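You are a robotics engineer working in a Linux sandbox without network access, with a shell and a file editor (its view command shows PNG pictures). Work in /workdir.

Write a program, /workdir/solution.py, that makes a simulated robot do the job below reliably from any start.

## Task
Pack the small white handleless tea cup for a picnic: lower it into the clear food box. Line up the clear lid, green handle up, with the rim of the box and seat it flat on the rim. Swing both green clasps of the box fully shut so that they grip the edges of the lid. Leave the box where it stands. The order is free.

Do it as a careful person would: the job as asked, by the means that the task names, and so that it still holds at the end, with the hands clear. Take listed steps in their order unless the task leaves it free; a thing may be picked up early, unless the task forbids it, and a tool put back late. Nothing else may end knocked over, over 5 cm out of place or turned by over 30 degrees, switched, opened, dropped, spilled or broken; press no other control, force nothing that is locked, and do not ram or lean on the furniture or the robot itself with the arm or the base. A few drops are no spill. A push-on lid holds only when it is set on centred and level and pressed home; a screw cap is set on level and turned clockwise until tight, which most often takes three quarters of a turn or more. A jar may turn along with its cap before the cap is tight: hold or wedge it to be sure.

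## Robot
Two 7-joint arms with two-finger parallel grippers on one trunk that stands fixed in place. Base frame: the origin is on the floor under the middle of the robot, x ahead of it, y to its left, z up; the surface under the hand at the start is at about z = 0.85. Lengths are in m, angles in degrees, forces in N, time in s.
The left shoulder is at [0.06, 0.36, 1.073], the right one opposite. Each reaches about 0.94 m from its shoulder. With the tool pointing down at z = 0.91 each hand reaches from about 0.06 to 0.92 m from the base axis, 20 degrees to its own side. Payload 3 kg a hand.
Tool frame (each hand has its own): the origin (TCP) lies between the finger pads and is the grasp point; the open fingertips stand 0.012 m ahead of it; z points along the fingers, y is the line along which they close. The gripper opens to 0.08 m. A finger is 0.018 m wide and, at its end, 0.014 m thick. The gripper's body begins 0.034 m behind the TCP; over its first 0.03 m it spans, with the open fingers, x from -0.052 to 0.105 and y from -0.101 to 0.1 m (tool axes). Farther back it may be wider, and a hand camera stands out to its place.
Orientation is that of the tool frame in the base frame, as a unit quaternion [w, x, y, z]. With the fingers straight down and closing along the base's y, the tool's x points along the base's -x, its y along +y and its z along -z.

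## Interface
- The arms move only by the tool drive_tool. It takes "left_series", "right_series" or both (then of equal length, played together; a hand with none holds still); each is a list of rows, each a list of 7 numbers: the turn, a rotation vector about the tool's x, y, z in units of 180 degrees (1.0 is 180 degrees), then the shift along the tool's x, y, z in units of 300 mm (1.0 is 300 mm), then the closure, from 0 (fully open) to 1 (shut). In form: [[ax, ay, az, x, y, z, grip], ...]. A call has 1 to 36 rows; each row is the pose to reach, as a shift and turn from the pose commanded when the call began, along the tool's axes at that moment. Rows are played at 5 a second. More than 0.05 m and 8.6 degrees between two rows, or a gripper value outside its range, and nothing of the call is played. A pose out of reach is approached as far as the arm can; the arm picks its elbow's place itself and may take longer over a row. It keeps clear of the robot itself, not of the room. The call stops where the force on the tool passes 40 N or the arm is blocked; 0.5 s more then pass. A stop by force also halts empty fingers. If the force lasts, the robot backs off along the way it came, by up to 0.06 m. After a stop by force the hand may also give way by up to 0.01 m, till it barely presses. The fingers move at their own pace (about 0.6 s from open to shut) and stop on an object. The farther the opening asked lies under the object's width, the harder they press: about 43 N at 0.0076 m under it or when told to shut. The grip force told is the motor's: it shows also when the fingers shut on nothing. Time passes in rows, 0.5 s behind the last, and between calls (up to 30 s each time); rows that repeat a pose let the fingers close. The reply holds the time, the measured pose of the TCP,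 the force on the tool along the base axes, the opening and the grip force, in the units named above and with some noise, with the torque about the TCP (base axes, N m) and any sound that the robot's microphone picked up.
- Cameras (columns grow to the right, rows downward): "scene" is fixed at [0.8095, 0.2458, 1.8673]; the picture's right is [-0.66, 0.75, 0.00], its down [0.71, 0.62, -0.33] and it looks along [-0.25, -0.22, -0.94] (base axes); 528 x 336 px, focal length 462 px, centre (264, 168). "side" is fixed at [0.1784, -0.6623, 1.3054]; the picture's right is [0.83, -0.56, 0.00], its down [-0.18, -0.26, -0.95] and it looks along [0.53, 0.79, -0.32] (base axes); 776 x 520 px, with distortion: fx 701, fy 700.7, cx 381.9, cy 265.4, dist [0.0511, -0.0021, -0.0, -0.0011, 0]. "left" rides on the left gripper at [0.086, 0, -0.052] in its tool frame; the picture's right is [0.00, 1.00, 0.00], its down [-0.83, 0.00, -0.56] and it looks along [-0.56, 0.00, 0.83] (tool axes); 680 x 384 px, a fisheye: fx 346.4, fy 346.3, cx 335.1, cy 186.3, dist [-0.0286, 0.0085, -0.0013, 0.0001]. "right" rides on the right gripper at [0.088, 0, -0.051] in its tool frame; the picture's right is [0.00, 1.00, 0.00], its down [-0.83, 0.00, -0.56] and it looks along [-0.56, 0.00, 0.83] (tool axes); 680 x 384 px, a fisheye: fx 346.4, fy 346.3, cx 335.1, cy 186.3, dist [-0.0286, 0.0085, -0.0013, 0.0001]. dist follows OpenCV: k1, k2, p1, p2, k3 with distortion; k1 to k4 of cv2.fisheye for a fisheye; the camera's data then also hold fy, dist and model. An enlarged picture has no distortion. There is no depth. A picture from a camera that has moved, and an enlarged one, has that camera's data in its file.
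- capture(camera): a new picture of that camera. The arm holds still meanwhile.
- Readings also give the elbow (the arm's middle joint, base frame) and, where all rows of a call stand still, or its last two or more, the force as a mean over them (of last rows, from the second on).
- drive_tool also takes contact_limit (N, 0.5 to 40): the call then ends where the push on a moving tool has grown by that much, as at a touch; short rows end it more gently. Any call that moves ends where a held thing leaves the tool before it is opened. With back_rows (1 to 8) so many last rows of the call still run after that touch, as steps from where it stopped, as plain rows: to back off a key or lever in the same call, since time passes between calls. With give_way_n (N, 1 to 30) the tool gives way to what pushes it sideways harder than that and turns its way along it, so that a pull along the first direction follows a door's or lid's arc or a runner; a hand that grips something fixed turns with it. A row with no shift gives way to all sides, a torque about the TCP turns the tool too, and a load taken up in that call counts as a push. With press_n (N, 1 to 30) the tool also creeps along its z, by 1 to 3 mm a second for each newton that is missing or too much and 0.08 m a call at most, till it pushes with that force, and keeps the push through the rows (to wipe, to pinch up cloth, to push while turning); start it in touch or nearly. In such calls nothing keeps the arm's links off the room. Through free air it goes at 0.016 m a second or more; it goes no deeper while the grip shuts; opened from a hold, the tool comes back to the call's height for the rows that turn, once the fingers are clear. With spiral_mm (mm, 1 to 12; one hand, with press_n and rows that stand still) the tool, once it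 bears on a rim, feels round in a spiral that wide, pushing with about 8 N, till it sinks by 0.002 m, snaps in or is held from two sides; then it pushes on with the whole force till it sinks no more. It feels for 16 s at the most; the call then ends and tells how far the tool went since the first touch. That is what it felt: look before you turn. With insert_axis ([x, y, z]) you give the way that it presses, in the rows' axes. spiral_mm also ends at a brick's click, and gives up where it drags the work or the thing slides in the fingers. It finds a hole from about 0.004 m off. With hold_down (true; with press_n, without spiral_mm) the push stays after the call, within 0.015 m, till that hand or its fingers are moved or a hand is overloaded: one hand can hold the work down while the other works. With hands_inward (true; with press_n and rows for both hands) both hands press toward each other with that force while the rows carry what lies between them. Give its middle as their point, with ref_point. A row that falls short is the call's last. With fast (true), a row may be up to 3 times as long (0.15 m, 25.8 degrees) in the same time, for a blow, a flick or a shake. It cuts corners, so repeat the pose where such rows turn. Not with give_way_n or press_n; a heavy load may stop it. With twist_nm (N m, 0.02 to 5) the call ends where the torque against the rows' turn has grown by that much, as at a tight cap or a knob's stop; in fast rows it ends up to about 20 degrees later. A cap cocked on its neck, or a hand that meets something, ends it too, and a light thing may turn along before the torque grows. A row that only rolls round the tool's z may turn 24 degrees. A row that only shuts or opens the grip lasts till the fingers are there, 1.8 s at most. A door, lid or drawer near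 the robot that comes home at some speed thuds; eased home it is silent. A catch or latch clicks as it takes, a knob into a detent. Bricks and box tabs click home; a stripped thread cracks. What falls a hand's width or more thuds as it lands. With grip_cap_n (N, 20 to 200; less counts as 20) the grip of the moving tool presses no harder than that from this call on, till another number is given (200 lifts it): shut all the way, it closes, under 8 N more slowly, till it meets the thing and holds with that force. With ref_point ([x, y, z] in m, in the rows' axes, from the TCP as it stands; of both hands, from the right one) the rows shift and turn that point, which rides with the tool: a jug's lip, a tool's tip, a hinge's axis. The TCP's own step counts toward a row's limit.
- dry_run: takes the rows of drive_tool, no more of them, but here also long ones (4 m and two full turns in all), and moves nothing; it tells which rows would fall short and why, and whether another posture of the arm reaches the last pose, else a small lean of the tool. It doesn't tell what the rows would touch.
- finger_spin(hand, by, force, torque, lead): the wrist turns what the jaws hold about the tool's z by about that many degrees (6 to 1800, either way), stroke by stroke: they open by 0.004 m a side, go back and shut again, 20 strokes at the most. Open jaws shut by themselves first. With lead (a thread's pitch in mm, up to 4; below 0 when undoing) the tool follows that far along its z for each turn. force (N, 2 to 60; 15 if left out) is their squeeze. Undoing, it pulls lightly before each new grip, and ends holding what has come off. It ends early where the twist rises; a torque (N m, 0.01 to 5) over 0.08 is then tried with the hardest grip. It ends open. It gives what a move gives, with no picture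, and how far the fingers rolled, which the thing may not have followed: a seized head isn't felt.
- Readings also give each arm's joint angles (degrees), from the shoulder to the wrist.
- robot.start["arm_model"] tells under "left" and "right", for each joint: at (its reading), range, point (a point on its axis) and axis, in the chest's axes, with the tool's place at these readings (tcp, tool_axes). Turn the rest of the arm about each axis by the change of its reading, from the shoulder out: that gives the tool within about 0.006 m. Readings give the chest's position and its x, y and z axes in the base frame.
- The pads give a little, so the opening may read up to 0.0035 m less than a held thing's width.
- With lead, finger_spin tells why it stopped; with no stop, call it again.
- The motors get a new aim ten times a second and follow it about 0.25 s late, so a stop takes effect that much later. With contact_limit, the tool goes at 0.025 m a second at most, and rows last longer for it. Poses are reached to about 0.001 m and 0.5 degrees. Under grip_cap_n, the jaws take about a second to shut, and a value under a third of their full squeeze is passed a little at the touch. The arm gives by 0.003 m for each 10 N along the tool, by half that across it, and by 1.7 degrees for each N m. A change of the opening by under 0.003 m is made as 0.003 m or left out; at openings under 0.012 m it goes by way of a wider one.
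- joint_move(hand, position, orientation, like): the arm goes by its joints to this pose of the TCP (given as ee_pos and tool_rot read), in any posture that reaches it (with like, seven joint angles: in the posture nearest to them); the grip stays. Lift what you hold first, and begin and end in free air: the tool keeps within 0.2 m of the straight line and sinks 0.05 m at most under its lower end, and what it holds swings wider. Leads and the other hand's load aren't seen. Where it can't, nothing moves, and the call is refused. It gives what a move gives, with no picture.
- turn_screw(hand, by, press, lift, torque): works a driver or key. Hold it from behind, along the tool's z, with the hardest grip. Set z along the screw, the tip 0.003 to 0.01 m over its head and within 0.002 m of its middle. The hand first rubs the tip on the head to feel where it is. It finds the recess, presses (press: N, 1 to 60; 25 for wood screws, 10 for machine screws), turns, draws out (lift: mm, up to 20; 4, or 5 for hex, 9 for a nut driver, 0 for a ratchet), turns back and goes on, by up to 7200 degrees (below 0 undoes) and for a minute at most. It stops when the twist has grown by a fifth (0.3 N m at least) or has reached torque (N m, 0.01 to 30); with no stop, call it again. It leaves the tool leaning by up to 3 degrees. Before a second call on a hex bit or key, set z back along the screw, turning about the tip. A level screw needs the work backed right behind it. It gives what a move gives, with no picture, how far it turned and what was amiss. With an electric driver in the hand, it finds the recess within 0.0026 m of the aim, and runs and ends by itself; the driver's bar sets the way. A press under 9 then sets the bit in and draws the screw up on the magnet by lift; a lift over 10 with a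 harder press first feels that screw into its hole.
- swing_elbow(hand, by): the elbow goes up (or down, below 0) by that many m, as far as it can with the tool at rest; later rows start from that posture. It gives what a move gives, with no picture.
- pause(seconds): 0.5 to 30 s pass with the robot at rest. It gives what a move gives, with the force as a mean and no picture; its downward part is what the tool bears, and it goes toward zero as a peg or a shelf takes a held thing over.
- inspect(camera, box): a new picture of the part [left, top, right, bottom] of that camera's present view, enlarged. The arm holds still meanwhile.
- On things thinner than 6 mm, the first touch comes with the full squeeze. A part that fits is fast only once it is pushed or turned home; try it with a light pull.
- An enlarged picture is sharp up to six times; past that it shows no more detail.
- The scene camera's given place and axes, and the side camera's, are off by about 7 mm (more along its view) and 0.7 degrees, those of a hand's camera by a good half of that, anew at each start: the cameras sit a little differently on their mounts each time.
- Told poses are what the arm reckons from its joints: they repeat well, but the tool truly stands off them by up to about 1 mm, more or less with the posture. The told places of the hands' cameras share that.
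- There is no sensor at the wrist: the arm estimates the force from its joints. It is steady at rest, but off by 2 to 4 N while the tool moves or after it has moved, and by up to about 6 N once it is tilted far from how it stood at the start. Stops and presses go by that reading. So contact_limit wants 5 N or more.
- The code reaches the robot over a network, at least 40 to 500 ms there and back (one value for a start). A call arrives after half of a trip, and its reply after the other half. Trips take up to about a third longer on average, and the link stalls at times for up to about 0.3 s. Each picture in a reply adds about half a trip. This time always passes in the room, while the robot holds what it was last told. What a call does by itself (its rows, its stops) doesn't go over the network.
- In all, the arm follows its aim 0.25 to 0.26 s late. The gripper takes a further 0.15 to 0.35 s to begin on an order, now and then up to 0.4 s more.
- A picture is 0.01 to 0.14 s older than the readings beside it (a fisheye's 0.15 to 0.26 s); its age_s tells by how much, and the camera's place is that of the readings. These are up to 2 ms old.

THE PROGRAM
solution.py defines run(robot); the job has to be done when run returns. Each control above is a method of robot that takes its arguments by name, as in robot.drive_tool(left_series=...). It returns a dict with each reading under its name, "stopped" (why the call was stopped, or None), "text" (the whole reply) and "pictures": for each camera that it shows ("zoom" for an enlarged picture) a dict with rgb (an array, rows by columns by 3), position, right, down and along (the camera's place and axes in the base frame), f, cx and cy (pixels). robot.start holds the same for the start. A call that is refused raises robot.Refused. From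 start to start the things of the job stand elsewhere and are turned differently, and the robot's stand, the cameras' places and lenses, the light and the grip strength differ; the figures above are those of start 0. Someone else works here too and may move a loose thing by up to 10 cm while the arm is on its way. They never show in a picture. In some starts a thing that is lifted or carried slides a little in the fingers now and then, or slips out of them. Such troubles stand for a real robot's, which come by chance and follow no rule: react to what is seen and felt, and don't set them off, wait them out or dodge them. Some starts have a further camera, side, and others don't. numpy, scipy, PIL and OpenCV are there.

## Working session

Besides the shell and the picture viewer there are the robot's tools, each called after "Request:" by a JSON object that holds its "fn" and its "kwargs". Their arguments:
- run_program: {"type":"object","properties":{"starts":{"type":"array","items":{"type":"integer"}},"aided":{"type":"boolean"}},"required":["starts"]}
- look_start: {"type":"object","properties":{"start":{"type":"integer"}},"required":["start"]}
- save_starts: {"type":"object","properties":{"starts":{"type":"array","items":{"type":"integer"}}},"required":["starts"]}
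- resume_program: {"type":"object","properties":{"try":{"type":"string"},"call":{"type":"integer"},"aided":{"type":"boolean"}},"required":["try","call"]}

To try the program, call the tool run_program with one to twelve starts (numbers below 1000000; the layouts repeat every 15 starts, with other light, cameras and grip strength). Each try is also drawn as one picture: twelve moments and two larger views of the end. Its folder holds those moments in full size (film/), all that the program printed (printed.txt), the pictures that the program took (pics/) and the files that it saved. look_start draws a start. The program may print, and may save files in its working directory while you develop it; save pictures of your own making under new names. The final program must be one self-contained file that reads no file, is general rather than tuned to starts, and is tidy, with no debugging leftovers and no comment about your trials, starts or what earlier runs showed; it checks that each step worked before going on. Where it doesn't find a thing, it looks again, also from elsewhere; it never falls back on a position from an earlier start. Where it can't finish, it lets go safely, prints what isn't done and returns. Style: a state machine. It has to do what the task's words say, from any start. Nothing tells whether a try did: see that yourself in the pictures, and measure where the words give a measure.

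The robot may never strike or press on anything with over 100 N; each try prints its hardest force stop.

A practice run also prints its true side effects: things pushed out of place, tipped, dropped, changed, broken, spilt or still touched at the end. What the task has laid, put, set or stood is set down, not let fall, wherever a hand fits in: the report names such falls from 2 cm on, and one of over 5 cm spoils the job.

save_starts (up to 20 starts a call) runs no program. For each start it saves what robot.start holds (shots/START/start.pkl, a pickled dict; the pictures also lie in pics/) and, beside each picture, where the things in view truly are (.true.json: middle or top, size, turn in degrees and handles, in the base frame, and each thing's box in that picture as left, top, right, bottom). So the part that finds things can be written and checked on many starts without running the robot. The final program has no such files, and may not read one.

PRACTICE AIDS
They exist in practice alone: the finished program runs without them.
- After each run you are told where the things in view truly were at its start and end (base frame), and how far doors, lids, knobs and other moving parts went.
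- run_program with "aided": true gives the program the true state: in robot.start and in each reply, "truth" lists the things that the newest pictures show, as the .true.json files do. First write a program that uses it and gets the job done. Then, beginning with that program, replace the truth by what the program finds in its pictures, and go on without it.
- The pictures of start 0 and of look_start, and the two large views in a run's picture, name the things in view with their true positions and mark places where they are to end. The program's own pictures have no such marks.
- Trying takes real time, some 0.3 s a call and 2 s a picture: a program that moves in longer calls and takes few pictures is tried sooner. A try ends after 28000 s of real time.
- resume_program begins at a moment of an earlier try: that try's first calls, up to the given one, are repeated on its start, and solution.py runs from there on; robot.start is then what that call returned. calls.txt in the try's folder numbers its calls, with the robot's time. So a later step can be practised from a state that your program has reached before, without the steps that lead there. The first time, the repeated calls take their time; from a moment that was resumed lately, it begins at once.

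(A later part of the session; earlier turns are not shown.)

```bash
        heel, risen, lowest = (turn(Y * a) @ HEEL for a in (angle, max(angle, 60.0), CLASP_OPEN))
        poses.append(hinge @ tool.shifted(heel - contact - X * 0.1 * (risen[2] - lowest[2])))
    return poses


class Job:
    """The states of the job; each checks its own outcome and returns the state that follows."""

    def __init__(self, robot):
        self.left, self.right = self.hands = Hand(robot, "left"), Hand(robot, "right")
        self.views = []
        self.box = self.cup = self.lid = None
        self.hand = self.left
        self.picked_at = self.hold = self.seat = None
        self.covered = False
        self.open_ends = []

    # ---- looking and planning

    def use(self, hand):
        """Makes this the working hand, with the other one out of its way."""
        self.hand = hand
        for other in self.hands:
            if other is not hand and np.linalg.norm(other.pose.p - other.rest.p) > 0.02:
                other.travel(other.rest)
        return hand

    def look(self):
        view = self.hand.look()
        if self.hand.calibrated:
            self.views.append(view)
        return view

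    def search(self, hands, finder, name):
        """Looks from one place after another until the finder sees its thing."""
        for (x, y, yaw), hand in itertools.product(LOOKOUTS, hands):
            self.use(hand).travel(pointing([x, y * hand.side, 1.2], yaw * hand.side))
            found = finder(self.look())
            if found is not None:
                return found
        raise Setback(f"the {name} is not to be seen")

    def update_box(self, view):
        """Measures the box anew; False if the picture does not show it."""
        shape = COVERED_BOX if self.covered else BOX
        box = fit(view, shape, self.box, STANDING) or spot(view, shape, self.box.p[2], STANDING)
        if box:
            self.box = box @ Pose.level(np.zeros(3), 180 * round((self.box.yaw - box.yaw) / 180))
        return box is not None

    def watch_box(self):
        """Looks at the box from above, across its length, and from other sides if need be."""
        hand = self.hand
        poses = [hand.drawn_in(watching(self.box(Z * BOX_HEIGHT), distance, self.box.yaw + yaw, 10))
                 for distance, yaw in ((0.21, 90), (0.21, -90), (0.3, 45), (0.3, -135))]
        poses = [pose for pose in poses if np.isfinite(hand.strain([pose]))]
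        for pose in sorted(poses, key=lambda pose: (pose.p[2] > TRAVEL + 0.1, abs(hand.wrist_turn(pose)[0]))):
            hand.travel(pose)
            view = self.look()
            if self.update_box(view):
                return view
        shape = COVERED_BOX if self.covered else BOX
        self.box = self.search(self.hands, lambda view: spot(view, shape, self.box.p[2], STANDING), "box")
        raise Setback("the box was not where it had been")

    def crowding(self, pose, opening):
        """A cost for how deep the gripper dips into the box or into room not seen to be empty."""
        points = pose(underside(opening))
        empty = np.any([view.sample(view.bare, points[None])[0] > 0.5 for view in self.views], axis=0)
        x, y, _ = np.abs(self.box.inverse()(points)).T
        top = np.where(empty, 0.0, TALLEST)
        top[(x < 0.118) & (y < 0.04)] = 0.0 if self.covered else HINGE[2] + 0.008
        top[(x < HALF_LENGTH) & (y < HALF_WIDTH)] = BOX_HEIGHT + 0.004 * self.covered
        if self.covered:
            top[(x < 0.04) & (y < 0.006)] = SEAT + HANDLE_HEIGHT + 0.004
        depth = np.clip(self.box.p[2] + top - points[:, 2], 0, None)
        return 100 * depth.max() + 20 * depth.sum()

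    def choose(self, options, name):
        """Takes the cheapest of (cost, hand, poses, plan) whose poses the hand can reach."""
        rated = [(cost + hand.strain(poses), hand, poses, plan) for cost, hand, poses, plan in options]
        for cost, hand, poses, plan in sorted(rated, key=lambda option: option[0])[:15]:
            if np.isfinite(cost) and self.use(hand).can_reach([hand.raised(poses[0]), *poses]):
                DBG("   chose", hand.name, "cost %.2f" % cost, "strain %.2f" % hand.strain(poses), "spare %.3f" % min(hand.spare_reach(p) for p in poses), "twist", [round(hand.wrist_turn(p)[0]) for p in poses], "yaw %.0f lean %.0f" % (sum(hand.wrist_turn(poses[0])), 180 - poses[0].tilt), [x for x in plan if not isinstance(x, Pose)] if isinstance(plan, tuple) else "") #D
                return hand, plan
        raise Setback(f"no hand reaches the {name}")

    def check_hold(self, widths, name):
        if not widths[0] < self.hand.width < widths[1]:
            raise Setback(f"the {name} is not between the fingers")

    def let_go(self):
        """Sets down what is held where it was taken from, and lifts the hand clear."""
        hand = self.hand
        hand.settle()
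        if self.picked_at and hand.width > hand.opening + 0.002:
            if np.linalg.norm(hand.pose.p - self.picked_at.p) > 0.01:
                hand.travel(self.picked_at.shifted(Z * 0.04))
            hand.touch(self.picked_at.shifted(-Z * 0.005), 0.003, 6)
        if self.picked_at:
            hand.grip(min(FULL_OPENING, hand.width + HANDLE_OPENING))
            self.picked_at = None
        hand.rise()

    # ---- states

    def find_box(self):
        self.box = self.search(self.hands[::-1], lambda view: spot(view, BOX, COUNTER, UNCALIBRATED), "box")
        return "calibrate"

    def calibrate(self):
        for hand in (self.right, self.left):
            if hand.calibrated:
                continue
            target, views, poses = self.box(Z * BOX_HEIGHT), [], []
            for yaw, pitch in CALIBRATION_VIEWS:
                yaw = bearing(target - hand.shoulder) + yaw * hand.side
                self.use(hand).travel(hand.drawn_in(watching(target, 0.23, yaw, pitch)))
                view = self.look()
                pose = fit(view, BOX, self.box, UNCALIBRATED) or spot(view, BOX, COUNTER, UNCALIBRATED)
                if pose:
                    views.append(view)
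                    poses.append(pose)
            if len(views) < 3:
                raise Setback("the box shows in too few pictures")
            mount, box, quality = calibrate(views, poses)
            DBG("   calib", hand.name, mount.p * 1e3, np.degrees(Rotation.from_matrix(mount.R).as_rotvec()), box.p * 1e3, box.yaw, "q %.2f" % quality) #D
            if quality < 0.45 or abs(box.p[2] - COUNTER) > 0.01:
                raise Setback("the pictures of the box do not agree")
            hand.mount, hand.calibrated, self.box = mount, True, box
            self.views += views
        return "find cup"

    def find_cup(self):
        self.cup = self.search(self.hands, lambda view: spot_cup(view, self.box.p[2]), "cup")
        inside = np.all(np.abs(self.box.inverse()(self.cup))[:2] < [HALF_LENGTH, HALF_WIDTH])
        return "check cup" if inside else "pick cup"

    def pick_cup(self):
        options = []
        for pitch, depth, yaw in itertools.product((0, 8, 16, -8), (0.013, 0.007), range(0, 360, 15)):
            hold = pointing(Z * (CUP_HEIGHT - depth), 0, pitch)
            grasp = Pose.level(self.cup, yaw) @ hold
            cost = self.crowding(grasp, FULL_OPENING) + abs(pitch) / 8 + (depth < 0.01)
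            for hand, side in itertools.product(self.hands, (90, -90)):
                seat = Pose.level(Z * BOX_FLOOR, side)
                poses = [grasp.shifted(Z * 0.06), grasp, (self.box @ seat @ hold).shifted(Z * 0.1)]
                options.append((cost + 0.5 * (hand is not self.hand), hand, poses, (grasp, hold, seat)))
        hand, (grasp, self.hold, self.seat) = self.choose(options, "cup")

        hand.opening = FULL_OPENING
        hand.travel(grasp.shifted(Z * 0.065))
        cup = spot_cup(self.look(), self.cup[2], self.cup, 0.015)
        if cup is None:
            raise Setback("the cup is not where it was")
        grasp = grasp.shifted(cup - self.cup)
        hand.move(grasp.shifted(Z * 0.04))
        hand.move(grasp, 0.005, contact_limit=8)
        self.picked_at = grasp
        hand.grip(0.0, grip_cap_n=30)
        DBG("   width", hand.width) #D
        self.check_hold(CUP_WIDTHS, "cup")
        hand.rise()
        self.check_hold(CUP_WIDTHS, "cup")
        return "place cup"

    def place_cup(self):
        hand = self.hand
        hand.travel(hand.raised(self.box @ self.seat @ self.hold))
        if not self.update_box(self.look()):
            self.watch_box()
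        place = self.box @ self.seat @ self.hold
        hand.move(place.shifted(Z * 0.1))
        self.check_hold(CUP_WIDTHS, "cup")
        hand.touch(place.shifted(Z * 0.012), 0.005, 8)
        landed = hand.touch(place.shifted(-Z * 0.008), 0.0015, 5)
        self.check_hold(CUP_WIDTHS, "cup")
        DBG("   landed", landed, (hand.pose.p - place.p) * 1e3) #D
        if not landed or hand.pose.p[2] > place.p[2] + 0.025:
            raise Setback("the cup did not come to rest on the floor of the box")
        hand.grip(FULL_OPENING)
        self.picked_at = None
        hand.move(place.shifted(Z * 0.05), 0.01)
        return "check cup"

    def check_cup(self):
        view = self.watch_box()
        if spot_cup(view, self.box.p[2] + BOX_FLOOR, self.box.p, HALF_LENGTH - CUP_RADIUS) is None:
            raise Setback("the cup does not stand in the box")
        return "find lid"

    def find_lid(self):
        def finder(view):
            for foot in (0.0, BOX_HEIGHT):
                lid = spot(view, LID, self.box.p[2] + foot, LOOSE)
                if shows_handle(view, lid):
                    return lid
            return None

        self.covered = False
        self.lid = self.search(self.hands[::-1], finder, "lid")
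        return "pick lid"

    def pick_lid(self):
        options = []
        for pitch, roll, end in itertools.product((0, 7, 14, -7, -14), (0, 7, -7, 14, -14), (0, 180)):
            # Off centre towards the camera, so that the lid's near edge stays in the picture.
            hold = Pose.level(np.zeros(3), end) @ pointing([-0.011, 0, HANDLE_HEIGHT - 0.004], 0, pitch, roll)
            grasp = self.lid @ hold
            cost = self.crowding(grasp, HANDLE_OPENING) + (abs(pitch) + 1.5 * abs(roll)) / 10 + 0.3 * (pitch < 0)
            for hand, side in itertools.product(self.hands, (0, 180)):
                seat = Pose.level(Z * SEAT, side)
                poses = [grasp.shifted(Z * 0.07), grasp, (self.box @ seat @ hold).shifted(Z * 0.04)]
                options.append((cost + 0.3 * (hand is not self.hand), hand, poses, (hold, seat)))
        hand, (self.hold, self.seat) = self.choose(options, "lid")

        hand.opening = HANDLE_OPENING
        hand.travel((self.lid @ self.hold).shifted(Z * 0.07))
        self.lid = self.sight_lid(self.look(), self.lid)
        grasp = self.lid @ self.hold
        hand.move(grasp.shifted(Z * 0.035))
        hand.move(grasp, 0.005, contact_limit=8)
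        self.lid = self.sight_lid(self.look(), self.lid)
        self.picked_at = hand.pose
        hand.grip(0.0, grip_cap_n=200)
        DBG("   width", hand.width) #D
        self.check_hold(HANDLE_WIDTHS, "handle")
        self.hold = self.lid.inverse() @ hand.pose
        self.measure_hold()
        hand.rise()
        self.check_hold(HANDLE_WIDTHS, "handle")
        return "seat lid"

    @staticmethod
    def sight_lid(view, expected):
        lid = fit(view, LID, expected, LOOSE)
        if not shows_handle(view, lid):
            raise Setback("the lid is not where it was")
        return lid

    def measure_hold(self):
        """Measures how the lid sits in the fingers; returns the picture."""
        view = self.look()
        self.check_hold(HANDLE_WIDTHS, "handle")
        lid = fit(view, LID, self.hand.pose @ self.hold.inverse(), LOOSE)
        if lid is None:
            raise Setback("the lid does not show in the fingers")
        self.hold = lid.inverse() @ self.hand.pose
        return view

    def seat_lid(self):
        hand = self.hand
        hand.travel((self.box @ self.seat @ self.hold).shifted(Z * 0.04))
        for shift in SEATING_SHIFTS:
            self.line_up()
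            seat = self.box @ self.seat.shifted(np.array([*shift, 0]) / 1000)
            hand.move((seat @ self.hold).shifted(Z * 0.014), 0.01)
            self.measure_hold()
            place = seat @ self.hold
            for height in (0.011, 0.009, 0.008, 0.0075, 0.007):
                hand.move(place.shifted(Z * height))
                hand.settle()
                error = place.shifted(Z * height).inverse() @ hand.pose
                DBG("   align", error.p * 1e3, np.degrees(Rotation.from_matrix(error.R).as_rotvec())) #D
                if height < 0.01 and np.hypot(*error.p[:2]) < 0.0004 and abs(error.yaw) < 0.3:
                    break
            landed = hand.touch(place.shifted(-Z * 0.006), 0.001, 6)
            hand.settle()
            self.check_hold(HANDLE_WIDTHS, "handle")
            lid = hand.pose @ self.hold.inverse()
            DBG("   landed", landed, (self.box @ self.seat).inverse()(lid.p) * 1e3, "yaw %.2f" % wrap(lid.yaw - self.box.yaw, 180), hand.reply[hand.name + "_ft_force"]) #D
            if landed and lid.p[2] < seat.p[2] + 0.0013:
                hand.grip(HANDLE_OPENING)
                self.picked_at, self.covered = None, True
                hand.rise()
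                return "check box"
            hand.move(place.shifted(Z * 0.04), 0.01)
        raise Setback("the lid does not sink onto the rim")

    def line_up(self):
        """Brings the held lid over the box, measuring both in the same picture."""
        hand = self.hand
        for _ in range(4):
            if not self.update_box(self.measure_hold()):
                self.watch_box()
            over = (self.box @ self.seat @ self.hold).shifted(Z * 0.04)
            if np.linalg.norm(over.p - hand.pose.p) < 0.005:
                return
            hand.move(over)
        raise Setback("the lid cannot be brought over the box")

    def check_box(self):
        view = self.watch_box()
        if not shows_handle(view, self.box.shifted(Z * SEAT)):
            print("check box: the lid does not lie on the rim")
            return "find lid"
        angles = {end: clasp_angle(view, hinge_frame(self.box, end)) for end in (0, 180)}
        self.open_ends = [end for end, angle in angles.items() if angle is None or angle > CLASP_SHUT]
        return "shut clasp" if self.open_ends else "done"

    def shut_clasp(self):
        options = []
        for end, *style in itertools.product(self.open_ends, (8, 15, 22, 30), (True, False), (1, -1), (0, 12, -12)):
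            poses = stroke(hinge_frame(self.box, end), *style, (CLASP_OPEN, 60.0, 0.0))
            poses[0] = poses[0].shifted(hinge_frame(self.box, end).R @ X * 0.005)
            cost = max(self.crowding(pose, STROKE_OPENING) for pose in poses[:2])
            cost += abs(style[0] - 22) / 20 + abs(style[3]) / 12
            options += [(cost + 0.2 * (hand is not self.hand), hand, poses, (end, style)) for hand in self.hands]
        watcher = self.hand
        hand, (end, style) = self.choose(options, "clasp")
        if hand is not watcher:
            self.watch_box()

        hinge = hinge_frame(self.box, end)
        outward = hinge.R @ X * 0.005
        sweep = stroke(hinge, *style, [CLASP_OPEN, CLASP_OPEN, 96, 93, *range(90, 5, -5)])
        hand.opening = STROKE_OPENING
        hand.travel(sweep[0].shifted(outward + Z * 0.06))
        hand.move(sweep[0].shifted(outward), 0.005, contact_limit=7)
        hand.settle()
        DBG("   at clasp", (hand.pose.p - sweep[0].p - outward) * 1e3) #D
        stopped = hand.follow(sweep, contact_limit=15)
        for pose in stroke(hinge, *style, range(5, -21, -4)):
            if stopped or hand.clicked:
                break
            stopped = hand.follow([pose], contact_limit=15)
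            DBG("   step") #D
        hand.move(hand.pose.shifted(outward))
        hand.rise()
        return "check box"


# For each state: what it does, where to go on after a setback, and what is still to do at that point.
STATES = {
    "find box": (Job.find_box, "find box", "cup, lid and clasps"),
    "calibrate": (Job.calibrate, "find box", "cup, lid and clasps"),
    "find cup": (Job.find_cup, "find cup", "cup, lid and clasps"),
    "pick cup": (Job.pick_cup, "find cup", "cup, lid and clasps"),
    "place cup": (Job.place_cup, "find cup", "cup, lid and clasps"),
    "check cup": (Job.check_cup, "find cup", "cup, lid and clasps"),
    "find lid": (Job.find_lid, "find lid", "lid and clasps"),
    "pick lid": (Job.pick_lid, "find lid", "lid and clasps"),
    "seat lid": (Job.seat_lid, "find lid", "lid and clasps"),
    "check box": (Job.check_box, "check box", "clasps"),
    "shut clasp": (Job.shut_clasp, "check box", "clasps"),
}
MOST_VISITS = 9


def run(robot):
    job = Job(robot)
    DBG_INIT(job) #D
    visits = dict.fromkeys(STATES, 0)
    state = "find box"
    while state != "done":
        action, fallback, remaining = STATES[state]
        visits[state] += 1
        if visits[state] > MOST_VISITS:
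            print(f"Giving up at '{state}'. Not done: {remaining}.")
            break
        DBG(state, job.hand.reply["clock"]) #D
        try:
            state = action(job)
        except (Setback, robot.Refused) as trouble:
            print(f"{state}: {trouble}")
            attempt(robot, job.let_go)
            state = fallback
    else:
        print("The cup is packed, the lid is seated and both clasps are shut.")
    attempt(robot, job.let_go)
    attempt(robot, lambda: job.use(None))
    DBG_END() #D


def attempt(robot, action):
    try:
        action()
    except (Setback, robot.Refused) as trouble:
        print(f"While clearing the hands: {trouble}")
E
cat > src/z_dbg.py <<'E'


import pickle
np.set_printoptions(suppress=True, linewidth=200, precision=1)
_LOG, _LINES, _ST = [], [], {}
def DBG(*a):
    s = " ".join(str(x) for x in a); _LINES.append(s)
    if not s.startswith(" "): _ST["state"] = a[0]
    if _ST.get("echo"): print(s)
    else: open("debug.txt", "a").write(s + "\n")
def NAMES(shape): return {id(BOX): "box", id(LID): "lid", id(COVERED_BOX): "covered"}[id(shape)]
def CAPTURE(hand):
    r = hand.robot.capture(camera=hand.name); c = r["pictures"][hand.name]
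    _LOG.append(dict(h=hand.name, tag=_ST.get("state"), c=c, R=hand.pose.R, p=hand.pose.p, w=hand.width, truth=r.get("truth"), mount=(hand.mount.R, hand.mount.p), box=_ST["job"].box and (_ST["job"].box.R, _ST["job"].box.p)))
    s = ""
    for t in r.get("truth") or []:
        if t["name"] in ("small tea cup", "clear food box", "clear box lid"): s += f" {t['name'][-3:]} {t['centre']} {t['yaw']} {t['tilt']};"
        if t["name"] == "green box clasp": s += f" clasp {t['now']};"
    DBG(f"  look#{len(_LOG) - 1}", hand.name, "t", hand.reply["clock"], s)
    return c
def DBG_INIT(job): _ST["job"] = job
def DBG_END():
    for l in _LOG: l["c"] = dict(l["c"], rgb=cv2.imencode(".png", l["c"]["rgb"])[1])
    pickle.dump(_LOG, open("log.pkl", "wb"))
E
cat > build.py <<'E'
import sys,glob
src=''.join(open(f).read() for f in sorted(glob.glob('/workdir/src/[a-y]_*.py')))
if sys.argv[1:]==['final']:
    src=''.join(l for l in src.splitlines(True) if not l.rstrip().endswith('#D'))
else:
    src+=open('/workdir/src/z_dbg.py').read()
    for f in sys.argv[1:]: src+=open(f).read()
compile(src,'solution.py','exec')
open('/workdir/solution.py','w').write(src)
print(len(src.splitlines()),'lines')
E
python3 build.py; sed -n 30,50p solution.py; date
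```

```text
944 lines
HINGE = np.array([0.0865, 0, 0.066])
HEEL = np.array([0.003, 0, 0.0238])  # a shut clasp's outer corner, from its hinge
CLASP_SECTION = np.array([HEEL, [-0.008, 0, 0.0247], [-0.003, 0, 0.011], [0.003, 0, 0.011]])
CLASP_OPEN, CLASP_SHUT = 100.0, 8.0


# ---------------------------------------------------------------- geometry

def unit(v):
    return v / (np.linalg.norm(v, axis=-1, keepdims=True) + 1e-12)


def turn(vector):
    """Rotation matrix of a rotation vector given in degrees."""
    return Rotation.from_rotvec(np.radians(vector)).as_matrix()


def wrap(angle, period=360.0):
    return (angle + period / 2) % period - period / 2


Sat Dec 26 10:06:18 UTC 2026
```

Request:
{"fn": "run_program", "kwargs": {"starts": [1,4], "aided": true}}

```text
start 1: the program ran to its end; ended at 265 s after 182 calls; force stops 0; side effects: none; picture: runs/014_start1/film.png
truly, at the start (base frame, m): small tea cup middle [0.574, 0.367, 0.885], turned -90.0 degrees; clear food box middle [0.561, 0.079, 0.891], turned 179.0 degrees; clear box lid middle [0.572, -0.207, 0.869], turned -11.0 degrees; clear box top [0.561, 0.079, 0.933], turned 179.0 degrees; green box clasp middle [0.559, -0.024, 0.913], turned to 100.0 degrees (shut 0.0, open 150.0); green box clasp middle [0.563, 0.182, 0.913], turned to 100.0 degrees (shut 0.0, open 150.0)
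truly, at the end (base frame, m): small tea cup middle [0.563, 0.079, 0.889], turned -137.0 degrees; clear food box middle [0.561, 0.079, 0.891], turned 179.0 degrees; clear box lid middle [0.572, -0.207, 0.869], turned -11.0 degrees; clear box top [0.561, 0.079, 0.933], turned 179.0 degrees; green box clasp middle [0.559, -0.024, 0.913], turned to 100.0 degrees (shut 0.0, open 150.0); green box clasp middle [0.563, 0.181, 0.913], turned to 100.0 degrees (shut 0.0, open 150.0)
truly, parts that move: green box clasp turns from 0 (shut) to 150 (open) degrees: 100 at the start, 100 to 100 on the way, 100 at the end; green box clasp turns from 0 (shut) to 150 (open) degrees: 100 at the start, 100 to 100 on the way, 100 at the end; top drawer unit drawer slides from 0 (shut) to 663 (open) mm: 0 at the start, 0 to 0 on the way, 0 at the end; second drawer unit drawer slides from 0 (shut) to 663 (open) mm: 0 at the start, 0 to 0 on the way, 0 at the end
pick lid: the lid is not where it was
pick lid: the lid is not where it was
pick lid: the lid is not where it was
pick lid: the lid is not where it was
pick lid: the lid is not where it was
pick lid: the lid is not where it was
pick lid: the lid is not where it was
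pick lid: the lid is not where it was
pick lid: the lid is not where it was
Giving up at 'find lid'. Not done: lid and clasps.

start 4: the program ran to its end; ended at 401 s after 258 calls; force stops 0; side effects: clear box was pushed out of place; picture: runs/014_start4/film.png
truly, at the start (base frame, m): small tea cup middle [0.635, 0.311, 0.885], turned 112.0 degrees; clear food box middle [0.632, 0.18, 0.891], turned 87.0 degrees; clear box lid middle [0.563, -0.075, 0.869], turned 140.0 degrees; clear box top [0.632, 0.18, 0.933], turned 87.0 degrees; green box clasp middle [0.529, 0.185, 0.913], turned to 100.0 degrees (shut 0.0, open 150.0); green box clasp middle [0.735, 0.175, 0.913], turned to 100.0 degrees (shut 0.0, open 150.0); lunch plate middle [0.85, -0.02, 0.862], turned -90.0 degrees
truly, at the end (base frame, m): small tea cup middle [0.683, 0.179, 0.889], turned 153.0 degrees; clear food box middle [0.684, 0.177, 0.891], turned 86.0 degrees; clear box lid middle [0.684, 0.178, 0.947], turned 86.0 degrees; clear box top [0.684, 0.177, 0.933], turned 86.0 degrees; green box clasp middle [0.598, 0.183, 0.932], turned to 0.0 degrees (shut 0.0, open 150.0); green box clasp middle [0.787, 0.17, 0.918], turned to 84.2 degrees (shut 0.0, open 150.0)
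truly, parts that move: green box clasp turns from 0 (shut) to 150 (open) degrees: 100 at the start, 100 to 116.1 on the way, 116.1 at the end; green box clasp turns from 0 (shut) to 150 (open) degrees: 100 at the start, 100 to 100 on the way, 100 at the end; top drawer unit drawer slides from 0 (shut) to 663 (open) mm: 0 at the start, 0 to 0 on the way, 0 at the end; kettle switch turns from 0 (shut) to 14 (open) degrees: 0 at the start, 0 to 0 on the way, 0 at the end; second drawer unit drawer slides from 0 (shut) to 663 (open) mm: 0 at the start, 0 to 0 on the way, 0 at the end; green box clasp turns from 0 (shut) to 150 (open) degrees: 100 at the start, 100 to 100.1 on the way, 100.1 at the end; green box clasp turns from 0 (shut) to 150 (open) degrees: 22.8 at the start, -0 to 22.8 on the way, -0 at the end; green box clasp turns from 0 (shut) to 150 (open) degrees: 100.1 at the start, 100.1 to 100.1 on the way, 100.1 at the end
shut clasp: stopped in row 12 (left hand): the force on the tool changed by as much as was asked; the commanded pose now lies on the row's line, as far along as the tool got
shut clasp: stopped in row 5 (left hand): the force on the tool changed by as much as was asked; the commanded pose now lies on the row's line, as far along as the tool got
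shut clasp: stopped in row 6 (left hand): the force on the tool changed by as much as was asked; the commanded pose now lies on the row's line, as far along as the tool got
shut clasp: stopped in row 5 (left hand): the force on the tool changed by as much as was asked; the commanded pose now lies on the row's line, as far along as the tool got
Giving up at 'check box'. Not done: clasps.
```

```bash
cd /workdir; ls; wc -l src/*; cat src/a_head.py src/b_geom.py src/c_vis.py
```

```text
build.py
dev
mont.py
pics
runs
shots
solution.py
src
start0
tab.py
   33 src/a_head.py
   58 src/b_geom.py
  272 src/c_vis.py
  157 src/d_hand.py
  400 src/e_job.py
   24 src/z_dbg.py
  944 total
"""Packs the tea cup into the food box, seats the lid on it and shuts both clasps.

Everything is found in the pictures of the two hand cameras, which are first calibrated on the box.
Lengths are in m and angles in degrees. The frames of box and lid stand on their foot, x lengthwise.
"""
import itertools

import cv2
import numpy as np
from scipy.optimize import least_squares
from scipy.spatial.transform import Rotation

X, Y, Z = np.eye(3)

# The robot
SHOULDER = np.array([0.06, 0.36, 1.073])
ARM_LENGTH, WRIST_LENGTH, WRIST_OFFSET = 0.715, 0.207, 0.088
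CAMERA_PLACE, CAMERA_AXIS = np.array([0.087, 0, -0.052]), np.array([-0.56, 0, 0.83])
FULL_OPENING = 0.08

# The counter and the things on it
COUNTER = 0.85
TALLEST = 0.11                      # what else stands near the work is no taller
TRAVEL = COUNTER + 0.17
CUP_RADIUS, CUP_FOOT_RADIUS, CUP_HEIGHT = 0.0305, 0.029, 0.07
HALF_LENGTH, HALF_WIDTH = 0.084, 0.062
BOX_FLOOR, BOX_HEIGHT = 0.004, 0.083
SEAT = 0.078                        # height of the seated lid's foot
HANDLE_HEIGHT = 0.035
HINGE = np.array([0.0865, 0, 0.066])
HEEL = np.array([0.003, 0, 0.0238])  # a shut clasp's outer corner, from its hinge
CLASP_SECTION = np.array([HEEL, [-0.008, 0, 0.0247], [-0.003, 0, 0.011], [0.003, 0, 0.011]])
CLASP_OPEN, CLASP_SHUT = 100.0, 8.0


# ---------------------------------------------------------------- geometry

def unit(v):
    return v / (np.linalg.norm(v, axis=-1, keepdims=True) + 1e-12)


def turn(vector):
    """Rotation matrix of a rotation vector given in degrees."""
    return Rotation.from_rotvec(np.radians(vector)).as_matrix()


def wrap(angle, period=360.0):
    return (angle + period / 2) % period - period / 2


def bearing(v):
    return float(np.degrees(np.arctan2(v[1], v[0])))


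def heading(angle):
    return turn(Z * angle)[:, 0]


class Pose:
    """A rigid placement: rotation matrix R and position p."""

    def __init__(self, R, p):
        self.R, self.p = np.array(R, float), np.array(p, float)

    @staticmethod
    def level(p, yaw=0.0):
        return Pose(turn(Z * yaw), p)

    def __call__(self, points):
        return np.asarray(points) @ self.R.T + self.p

    def __matmul__(self, other):
        return Pose(self.R @ other.R, self(other.p))

    def inverse(self):
        return Pose(self.R.T, -self.R.T @ self.p)

    def shifted(self, shift):
        return Pose(self.R, self.p + shift)

    def nudged(self, step):
        """Shifted by step[:3] (m) and turned about its own origin by step[3:] (rad)."""
        return Pose(Rotation.from_rotvec(step[3:]).as_matrix() @ self.R, self.p + step[:3])

    @property
    def yaw(self):
        return bearing(self.R[:, 0])

    @property
    def tilt(self):
        return float(np.degrees(np.arccos(np.clip(self.R[2, 2], -1, 1))))


# ---------------------------------------------------------------- pictures

class View:
    """A picture of a hand's fisheye camera; mount corrects the camera's told place."""

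    def __init__(self, picture, mount):
        axes = np.c_[picture["right"], picture["down"], picture["along"]]
        self.told = Pose(Rotation.from_matrix(axes).as_matrix(), picture["position"])
        self.pose = self.told @ mount
        self.focal = np.array([picture["f"], picture.get("fy", picture["f"])])
        self.centre = np.array([picture["cx"], picture["cy"]]) - 0.5
        self.dist = picture["dist"]
        rgb = picture["rgb"].astype(np.float32)
        smooth = cv2.GaussianBlur(rgb, (0, 0), 0.8)
        red, green, blue = cv2.split(smooth)
        pale = cv2.GaussianBlur(rgb.min(axis=2), (0, 0), 0.7)
        white = max(np.percentile(pale, 99), 60.0)
        self.pale = pale / white
        self.lime = (np.clip(((green - blue) / (green + 10) - 0.25) / 0.3, 0, 1)
                     * np.clip((green / (red + 5) - 1.0) / 0.12, 0, 1))
        # The dark, grey counter; the lower third is left out for the dark finger pads.
        bare = (smooth.max(axis=2) < 0.4 * white) & (np.ptp(smooth, axis=2) < 0.1 * white)
        bare[2 * len(bare) // 3:] = False
        self.bare = cv2.erode(bare.astype(np.float32), np.ones((5, 5)))

    def project(self, points):
        q = self.pose.inverse()(points)
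        r = np.hypot(q[..., 0], q[..., 1]) + 1e-12
        angle = np.minimum(np.arctan2(r, q[..., 2]), 1.6)
        bent = angle * np.polyval([*self.dist[::-1], 1.0], angle ** 2)
        return self.centre + self.focal * q[..., :2] * (bent / r)[..., None]

    def sample(self, image, points):
        """The image's values at a table of points; NaN outside the picture."""
        return cv2.remap(image, self.project(points).astype(np.float32), None, cv2.INTER_LINEAR,
                         borderMode=cv2.BORDER_CONSTANT, borderValue=np.nan)


class Shape:
    """The pale bands that run round the box or the lid, and points on its green parts.

    Each band is (inset from the lid's edge, height, half width, brightness).
    """

    def __init__(self, corner, bands, green):
        inset, height, self.radii, self.gains = np.array(bands).T
        inner = np.array([HALF_LENGTH - corner, HALF_WIDTH - corner, 0])
        centres = [inner * [sx, sy, 0] for sx, sy in ((1, 1), (-1, 1), (-1, -1), (1, -1))]
        track = []
        for k, centre in enumerate(centres):
            count = int(np.linalg.norm(centre - centres[k - 1]) / 0.004)
            track += [(p, heading(90 * k)) for p in np.linspace(centres[k - 1], centre, count + 1)]
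            track += [(centre, heading(90 * k + a)) for a in (15, 30, 45, 60, 75)]
        self.points = np.array([p + np.outer(corner - inset, out) + np.outer(height, Z) for p, out in track])
        self.tangents = np.array([np.cross(Z, out) for _, out in track])
        self.green = np.array(green)


ACROSS = np.linspace(-0.028, 0.028, 9)
BOX = Shape(0.0198, [(0.0026, 0.0825, 0.0018, 1), (0.0009, 0.077, 0.0014, 0.67)],
            [[end * 0.11, t, 0.063] for end in (1, -1) for t in ACROSS])
LID = Shape(0.0188, [(0.0011, 0.007, 0.0013, 1), (0, 0.0008, 0.0008, 0.82)],
            [[t, 0, HANDLE_HEIGHT] for t in ACROSS])
COVERED_BOX = Shape(0.019, [(0.0011, 0.085, 0.0013, 1), (0.0026, 0.0825, 0.0018, 0.8),
                            (0, 0.0788, 0.0008, 0.9), (0.0009, 0.077, 0.0014, 0.7)],
                    LID.green + Z * SEAT)

# How unsure a pose is, as shifts (m) and turns (rad)
UNCALIBRATED = np.array([0.015, 0.015, 0.015, 0.02, 0.02, 0.04])
STANDING = np.array([0.008, 0.008, 0.001, 0.003, 0.003, 0.05])
LOOSE = np.array([0.006, 0.006, 0.006, 0.07, 0.07, 0.05])


class Match:
    """How well a shape's bands match the picture when slid sideways, sample by sample."""

    def __init__(self, view, shape, pose, search):
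        bands = pose(shape.points) - view.pose.p
        ray, tangent = bands[:, 0], shape.tangents @ pose.R.T
        depth = np.linalg.norm(ray, axis=1)
        side = unit(np.cross(tangent, ray))
        scale = depth[:, None] / np.einsum("nbk,nk->nb", bands, unit(ray))
        offsets = np.einsum("nbk,nk->nb", bands, side) * scale
        pixel = depth / view.focal[0]
        step = max(0.4 * np.median(pixel), 1e-4)
        margin = shape.radii.max() + 3 * pixel[:, None]
        span = int((np.abs(offsets) + margin).max() / step) + 1
        slack = int(search / step) + 2
        grid = np.arange(-span, span + 1) * step
        blur = (1.3 * pixel + 1e-4)[:, None, None]
        inside = (shape.radii * scale)[..., None] - np.abs(grid - offsets[..., None])
        template = unit(np.diff((shape.gains[:, None] * (1 + np.tanh(inside / blur))).max(axis=1)))
        window = ((grid[1:] > offsets.min(axis=1, keepdims=True) - margin)
                  & (grid[1:] < offsets.max(axis=1, keepdims=True) + margin))

        line = np.arange(-span - slack, span + slack + 1) * step
        across = view.pose.p + ray[:, None] + side[:, None] * line[:, None]
        slope = np.diff(np.mean([view.sample(view.pale, across + tangent[:, None] * t)
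                                 for t in np.linspace(-0.0016, 0.0016, 5)], axis=0))
        windows = np.lib.stride_tricks.sliding_window_view(slope, 2 * span, axis=1)
        self.seen = ~(np.isnan(windows[:, slack]) & window).any(axis=1)
        windows = np.nan_to_num(windows)
        overlap = np.einsum("nsk,nk->ns", windows, template)
        energy = np.einsum("nsk,nk->ns", windows ** 2, window.astype(float))
        faint = (0.03 ** 2 * step / pixel)[:, None]
        self.curves = np.clip(overlap / np.sqrt(energy + faint), 0, None) * self.seen[:, None]
        self.step, self.slack, self.lengthwise = step, slack, np.abs(shape.tangents[:, 0]) > 0.9
        self.lever = np.c_[side, np.cross(view.pose.p + ray - pose.p, side)]

        best = np.argmax(overlap * self.curves, axis=1)
        strength = self.curves[np.arange(len(best)), best]
        self.found = rows = np.flatnonzero((best > 0) & (best < 2 * slack) & (strength > 0.5))
        before, peak, after = (overlap[rows, best[rows] + k] for k in (-1, 0, 1))
        fine = np.clip(0.5 * (after - before) / np.maximum(2 * peak - before - after, 1e-9), -1, 1)
        self.shift = (best[rows] - slack + fine) * step
        self.local = shape.points[rows, 0]
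        self.normals = unit(np.cross(tangent[rows], ray[rows] + side[rows] * self.shift[:, None])) @ view.pose.R
        self.weights = strength[rows] ** 2 / pixel[rows]

    def quality(self):
        """The mean match, from 0 to 1, of the long sides or of the ends, whichever is worse."""
        return min(self.curves[part, self.slack].sum() / max(self.seen[part].sum(), part.sum() / 2)
                   for part in (self.lengthwise, ~self.lengthwise))

    def consensus(self, spread):
        """The step of the pose that most samples agree on, out of steps that fit a few each."""
        steps = np.zeros((1, 6))
        if len(self.found):
            picks = np.random.default_rng(0).integers(len(self.found), size=(1500, 7))
            a = self.lever[self.found][picks] * spread
            at = a.transpose(0, 2, 1)
            solved = np.linalg.solve(at @ a + 0.0005 ** 2 * np.eye(6), at @ self.shift[picks, None])[..., 0]
            steps = np.r_[steps, solved[np.abs(solved).max(axis=1) < 2.5] * spread]
        index = np.clip(np.rint(steps @ self.lever.T / self.step).astype(int) + self.slack, 0, 2 * self.slack)
        return steps[np.argmax(self.curves[np.arange(len(self.curves)), index].sum(axis=1))]

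    def misfit(self, camera, pose):
        """How far, in pixels, the matched samples lie from where this camera would see them."""
        return np.sum(camera.inverse()(pose(self.local)) * self.normals, axis=1) * self.weights


def fit(view, shape, pose, spread):
    """The shape's pose in the picture, near a pose that is unsure by spread; None if it is not there."""
    start = pose #D
    for search in (1.6 * spread[0], 0.8 * spread[0]):
        pose = pose.nudged(Match(view, shape, pose, search).consensus(spread))
    for search in (0.0015, 0.001):
        match = Match(view, shape, pose, search)
        step = least_squares(lambda x: np.r_[match.misfit(view.pose, pose.nudged(x * spread)), x],
                             np.zeros(6), loss="cauchy", f_scale=0.6).x
        pose = pose.nudged(step * spread)
    DBG("   fit", NAMES(shape), "q %.2f" % Match(view, shape, pose, 0.0).quality(), "green %.2f" % np.nan_to_num(view.sample(view.lime, pose(shape.green[None]))).mean(), pose.p * 1e3, "yaw %.2f tilt %.2f" % (pose.yaw, pose.tilt), "moved", (pose.p - start.p) * 1e3) #D
    return pose if Match(view, shape, pose, 0.0).quality() > 0.35 else None


CELL = 0.0025
CELLS = np.stack(np.meshgrid(np.arange(0.3, 1.05, CELL), np.arange(-0.65, 0.65, CELL), [0.0],
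                             indexing="ij"), axis=-1)[:, :, 0]


def gather(overhead, offsets):
    """For every cell of a picture from above, the mean of the cells at these offsets from it."""
    steps = np.rint(offsets[:, :2] / CELL).astype(int)
    edge = np.abs(steps).max()
    padded, (rows, columns) = np.pad(overhead, edge), overhead.shape
    return sum(padded[i:i + rows, j:j + columns] for i, j in steps + edge) / len(steps)


def spot(view, shape, foot, spread):
    """Searches the whole picture for the shape standing at this height; its pose or None."""
    pale, lime = (np.nan_to_num(view.sample(image, CELLS + Z * (foot + height))) for image, height in
                  ((view.pale, shape.points[0, 0, 2]), (view.lime, shape.green[0, 2])))
    pale, lime = cv2.GaussianBlur(pale, (0, 0), 1.2), cv2.dilate(lime, np.ones((3, 3)))
    xx, xy, yy = (cv2.Sobel(pale, -1, *order) for order in ((0, 2), (1, 1), (2, 0)))
    best, pose = 0.35, None
    for yaw in range(0, 180, 3):
        frame = Pose.level(Z * foot, yaw)
        score = 0.1 + gather(lime, frame(shape.green))
        for axis in (0, 1):
            nx, ny, _ = frame.R[:, 1 - axis]
            ridge = np.clip(-(nx * nx * xx + 2 * nx * ny * xy + ny * ny * yy) / 0.08, 0, 1)
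            sides = shape.points[np.abs(shape.tangents[:, axis]) > 0.99, 0]
            score *= np.sqrt(gather(ridge, frame(sides[::4])))
        cell = np.unravel_index(np.argmax(score), score.shape)
        if score[cell] > best:
            best, pose = score[cell], frame.shifted(CELLS[cell])
    DBG("   spot", NAMES(shape), "%.2f" % best) #D
    return pose and fit(view, shape, pose, spread)


def shows_handle(view, lid):
    return lid is not None and np.nan_to_num(view.sample(view.lime, lid(LID.green[None]))).mean() > 0.7


def cup_scores(view, feet, margin):
    """How much the picture looks like an upright white cup standing at each of these places."""
    outward = turn(np.outer(np.arange(0, 360, 9), Z))[:, :, 0]
    rim = feet[:, None] + Z * CUP_HEIGHT + outward * CUP_RADIUS
    base = feet[:, None] + Z * 0.002 + outward * CUP_FOOT_RADIUS
    extent = [np.sum((ring - view.pose.p) * outward, axis=2) / (view.pose.p[2] - ring[..., 2])
              for ring in (rim, base)]
    outline = np.where((extent[0] > extent[1])[..., None], rim, base)

    def contrast(bright, dark, full):
        a, b = view.sample(view.pale, bright), view.sample(view.pale, dark)
        return np.nan_to_num(np.clip((a - b) / (a + b + 0.1) / full, -1, 1)).mean(axis=1)

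    lip = rim - outward * 0.0011
    return (contrast(outline - outward * margin, outline + outward * margin, 0.4)
            + 0.5 * contrast(lip, lip - outward * 1.5 * margin, 0.15))


def spot_cup(view, foot, near=None, within=0.0):
    """The foot of the cup standing at this height, anywhere or near a place; None if it is not seen."""
    feet = CELLS[::2, ::2].reshape(-1, 3) + Z * foot
    if near is not None:
        feet = feet[np.linalg.norm((feet - near)[:, :2], axis=1) < within]
    if not len(feet):
        return None
    scores = np.concatenate([cup_scores(view, feet[k:k + 8000], 0.004) for k in range(0, len(feet), 8000)])
    DBG("   cup %.2f" % scores.max(), feet[np.argmax(scores)] * 1e3) #D
    if scores.max() < 0.75:
        return None
    fine = np.linspace(-0.004, 0.004, 17)
    feet = feet[np.argmax(scores)] + np.array(list(itertools.product(fine, fine, [0.0])))
    return feet[np.argmax(cup_scores(view, feet, 0.0012))]


def hinge_frame(box, end):
    """The frame of the clasp at this end (0 or 180) of the box: x outward, y along the hinge."""
    return box @ Pose.level(np.zeros(3), end) @ Pose.level(HINGE)


def clasp_angle(view, hinge):
    """How far a clasp stands open, from where its bar lies across the line of sight; None if unseen."""
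    eye = hinge.inverse()(view.pose.p) * [1, 0, 1]
    across, distance = unit(np.cross(eye, Y)), np.linalg.norm(eye)
    offsets = np.linspace(-0.036, 0.036, 241)
    strip = offsets[:, None, None] * across + np.linspace(-0.008, 0.008, 9)[:, None] * Y
    green = np.nan_to_num(view.sample(view.lime, hinge(strip))).mean(axis=1)
    angles = np.arange(-6.0, 151.0)
    corners = CLASP_SECTION @ turn(np.outer(angles, -Y))
    ends = corners @ across * distance / (distance - corners @ unit(eye))
    covered = (offsets > ends.min(axis=1, keepdims=True)) & (offsets < ends.max(axis=1, keepdims=True))
    agreement = 2 * (covered @ green) / (covered.sum(axis=1) + green.sum())
    DBG("   clasp", angles[np.argmax(agreement)], "%.2f" % agreement.max()) #D
    return angles[np.argmax(agreement)] if agreement.max() > 0.5 else None


def calibrate(views, poses):
    """The camera's mount and the box's level pose that best explain several views of the box."""
    start = Pose.level(poses[-1].p * [1, 1, 0] + Z * COUNTER, poses[-1].yaw)
    poses = [p @ Pose.level(np.zeros(3), 180 * round((start.yaw - p.yaw) / 180)) for p in poses]

    def unpack(x):
        return Pose.level(np.zeros(3)).nudged(x[:6]), start.nudged(np.r_[x[6:9], 0, 0, x[9]])

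    def misfit(x):
        mount, box = unpack(x)
        return np.concatenate([m.misfit(v.told @ mount, box) for v, m in zip(views, matches)] + [x / 0.05])

    x = np.zeros(10)
    for loss in ("soft_l1", "cauchy", "cauchy"):
        matches = [Match(view, BOX, pose, 0.0015) for view, pose in zip(views, poses)]
        x = least_squares(misfit, x, loss=loss, f_scale=0.7, x_scale=0.001).x
        mount, box = unpack(x)
        poses = [box] * len(views)
        for view in views:
            view.pose = view.told @ mount
    return mount, box, min(Match(view, BOX, box, 0.0).quality() for view in views)
```

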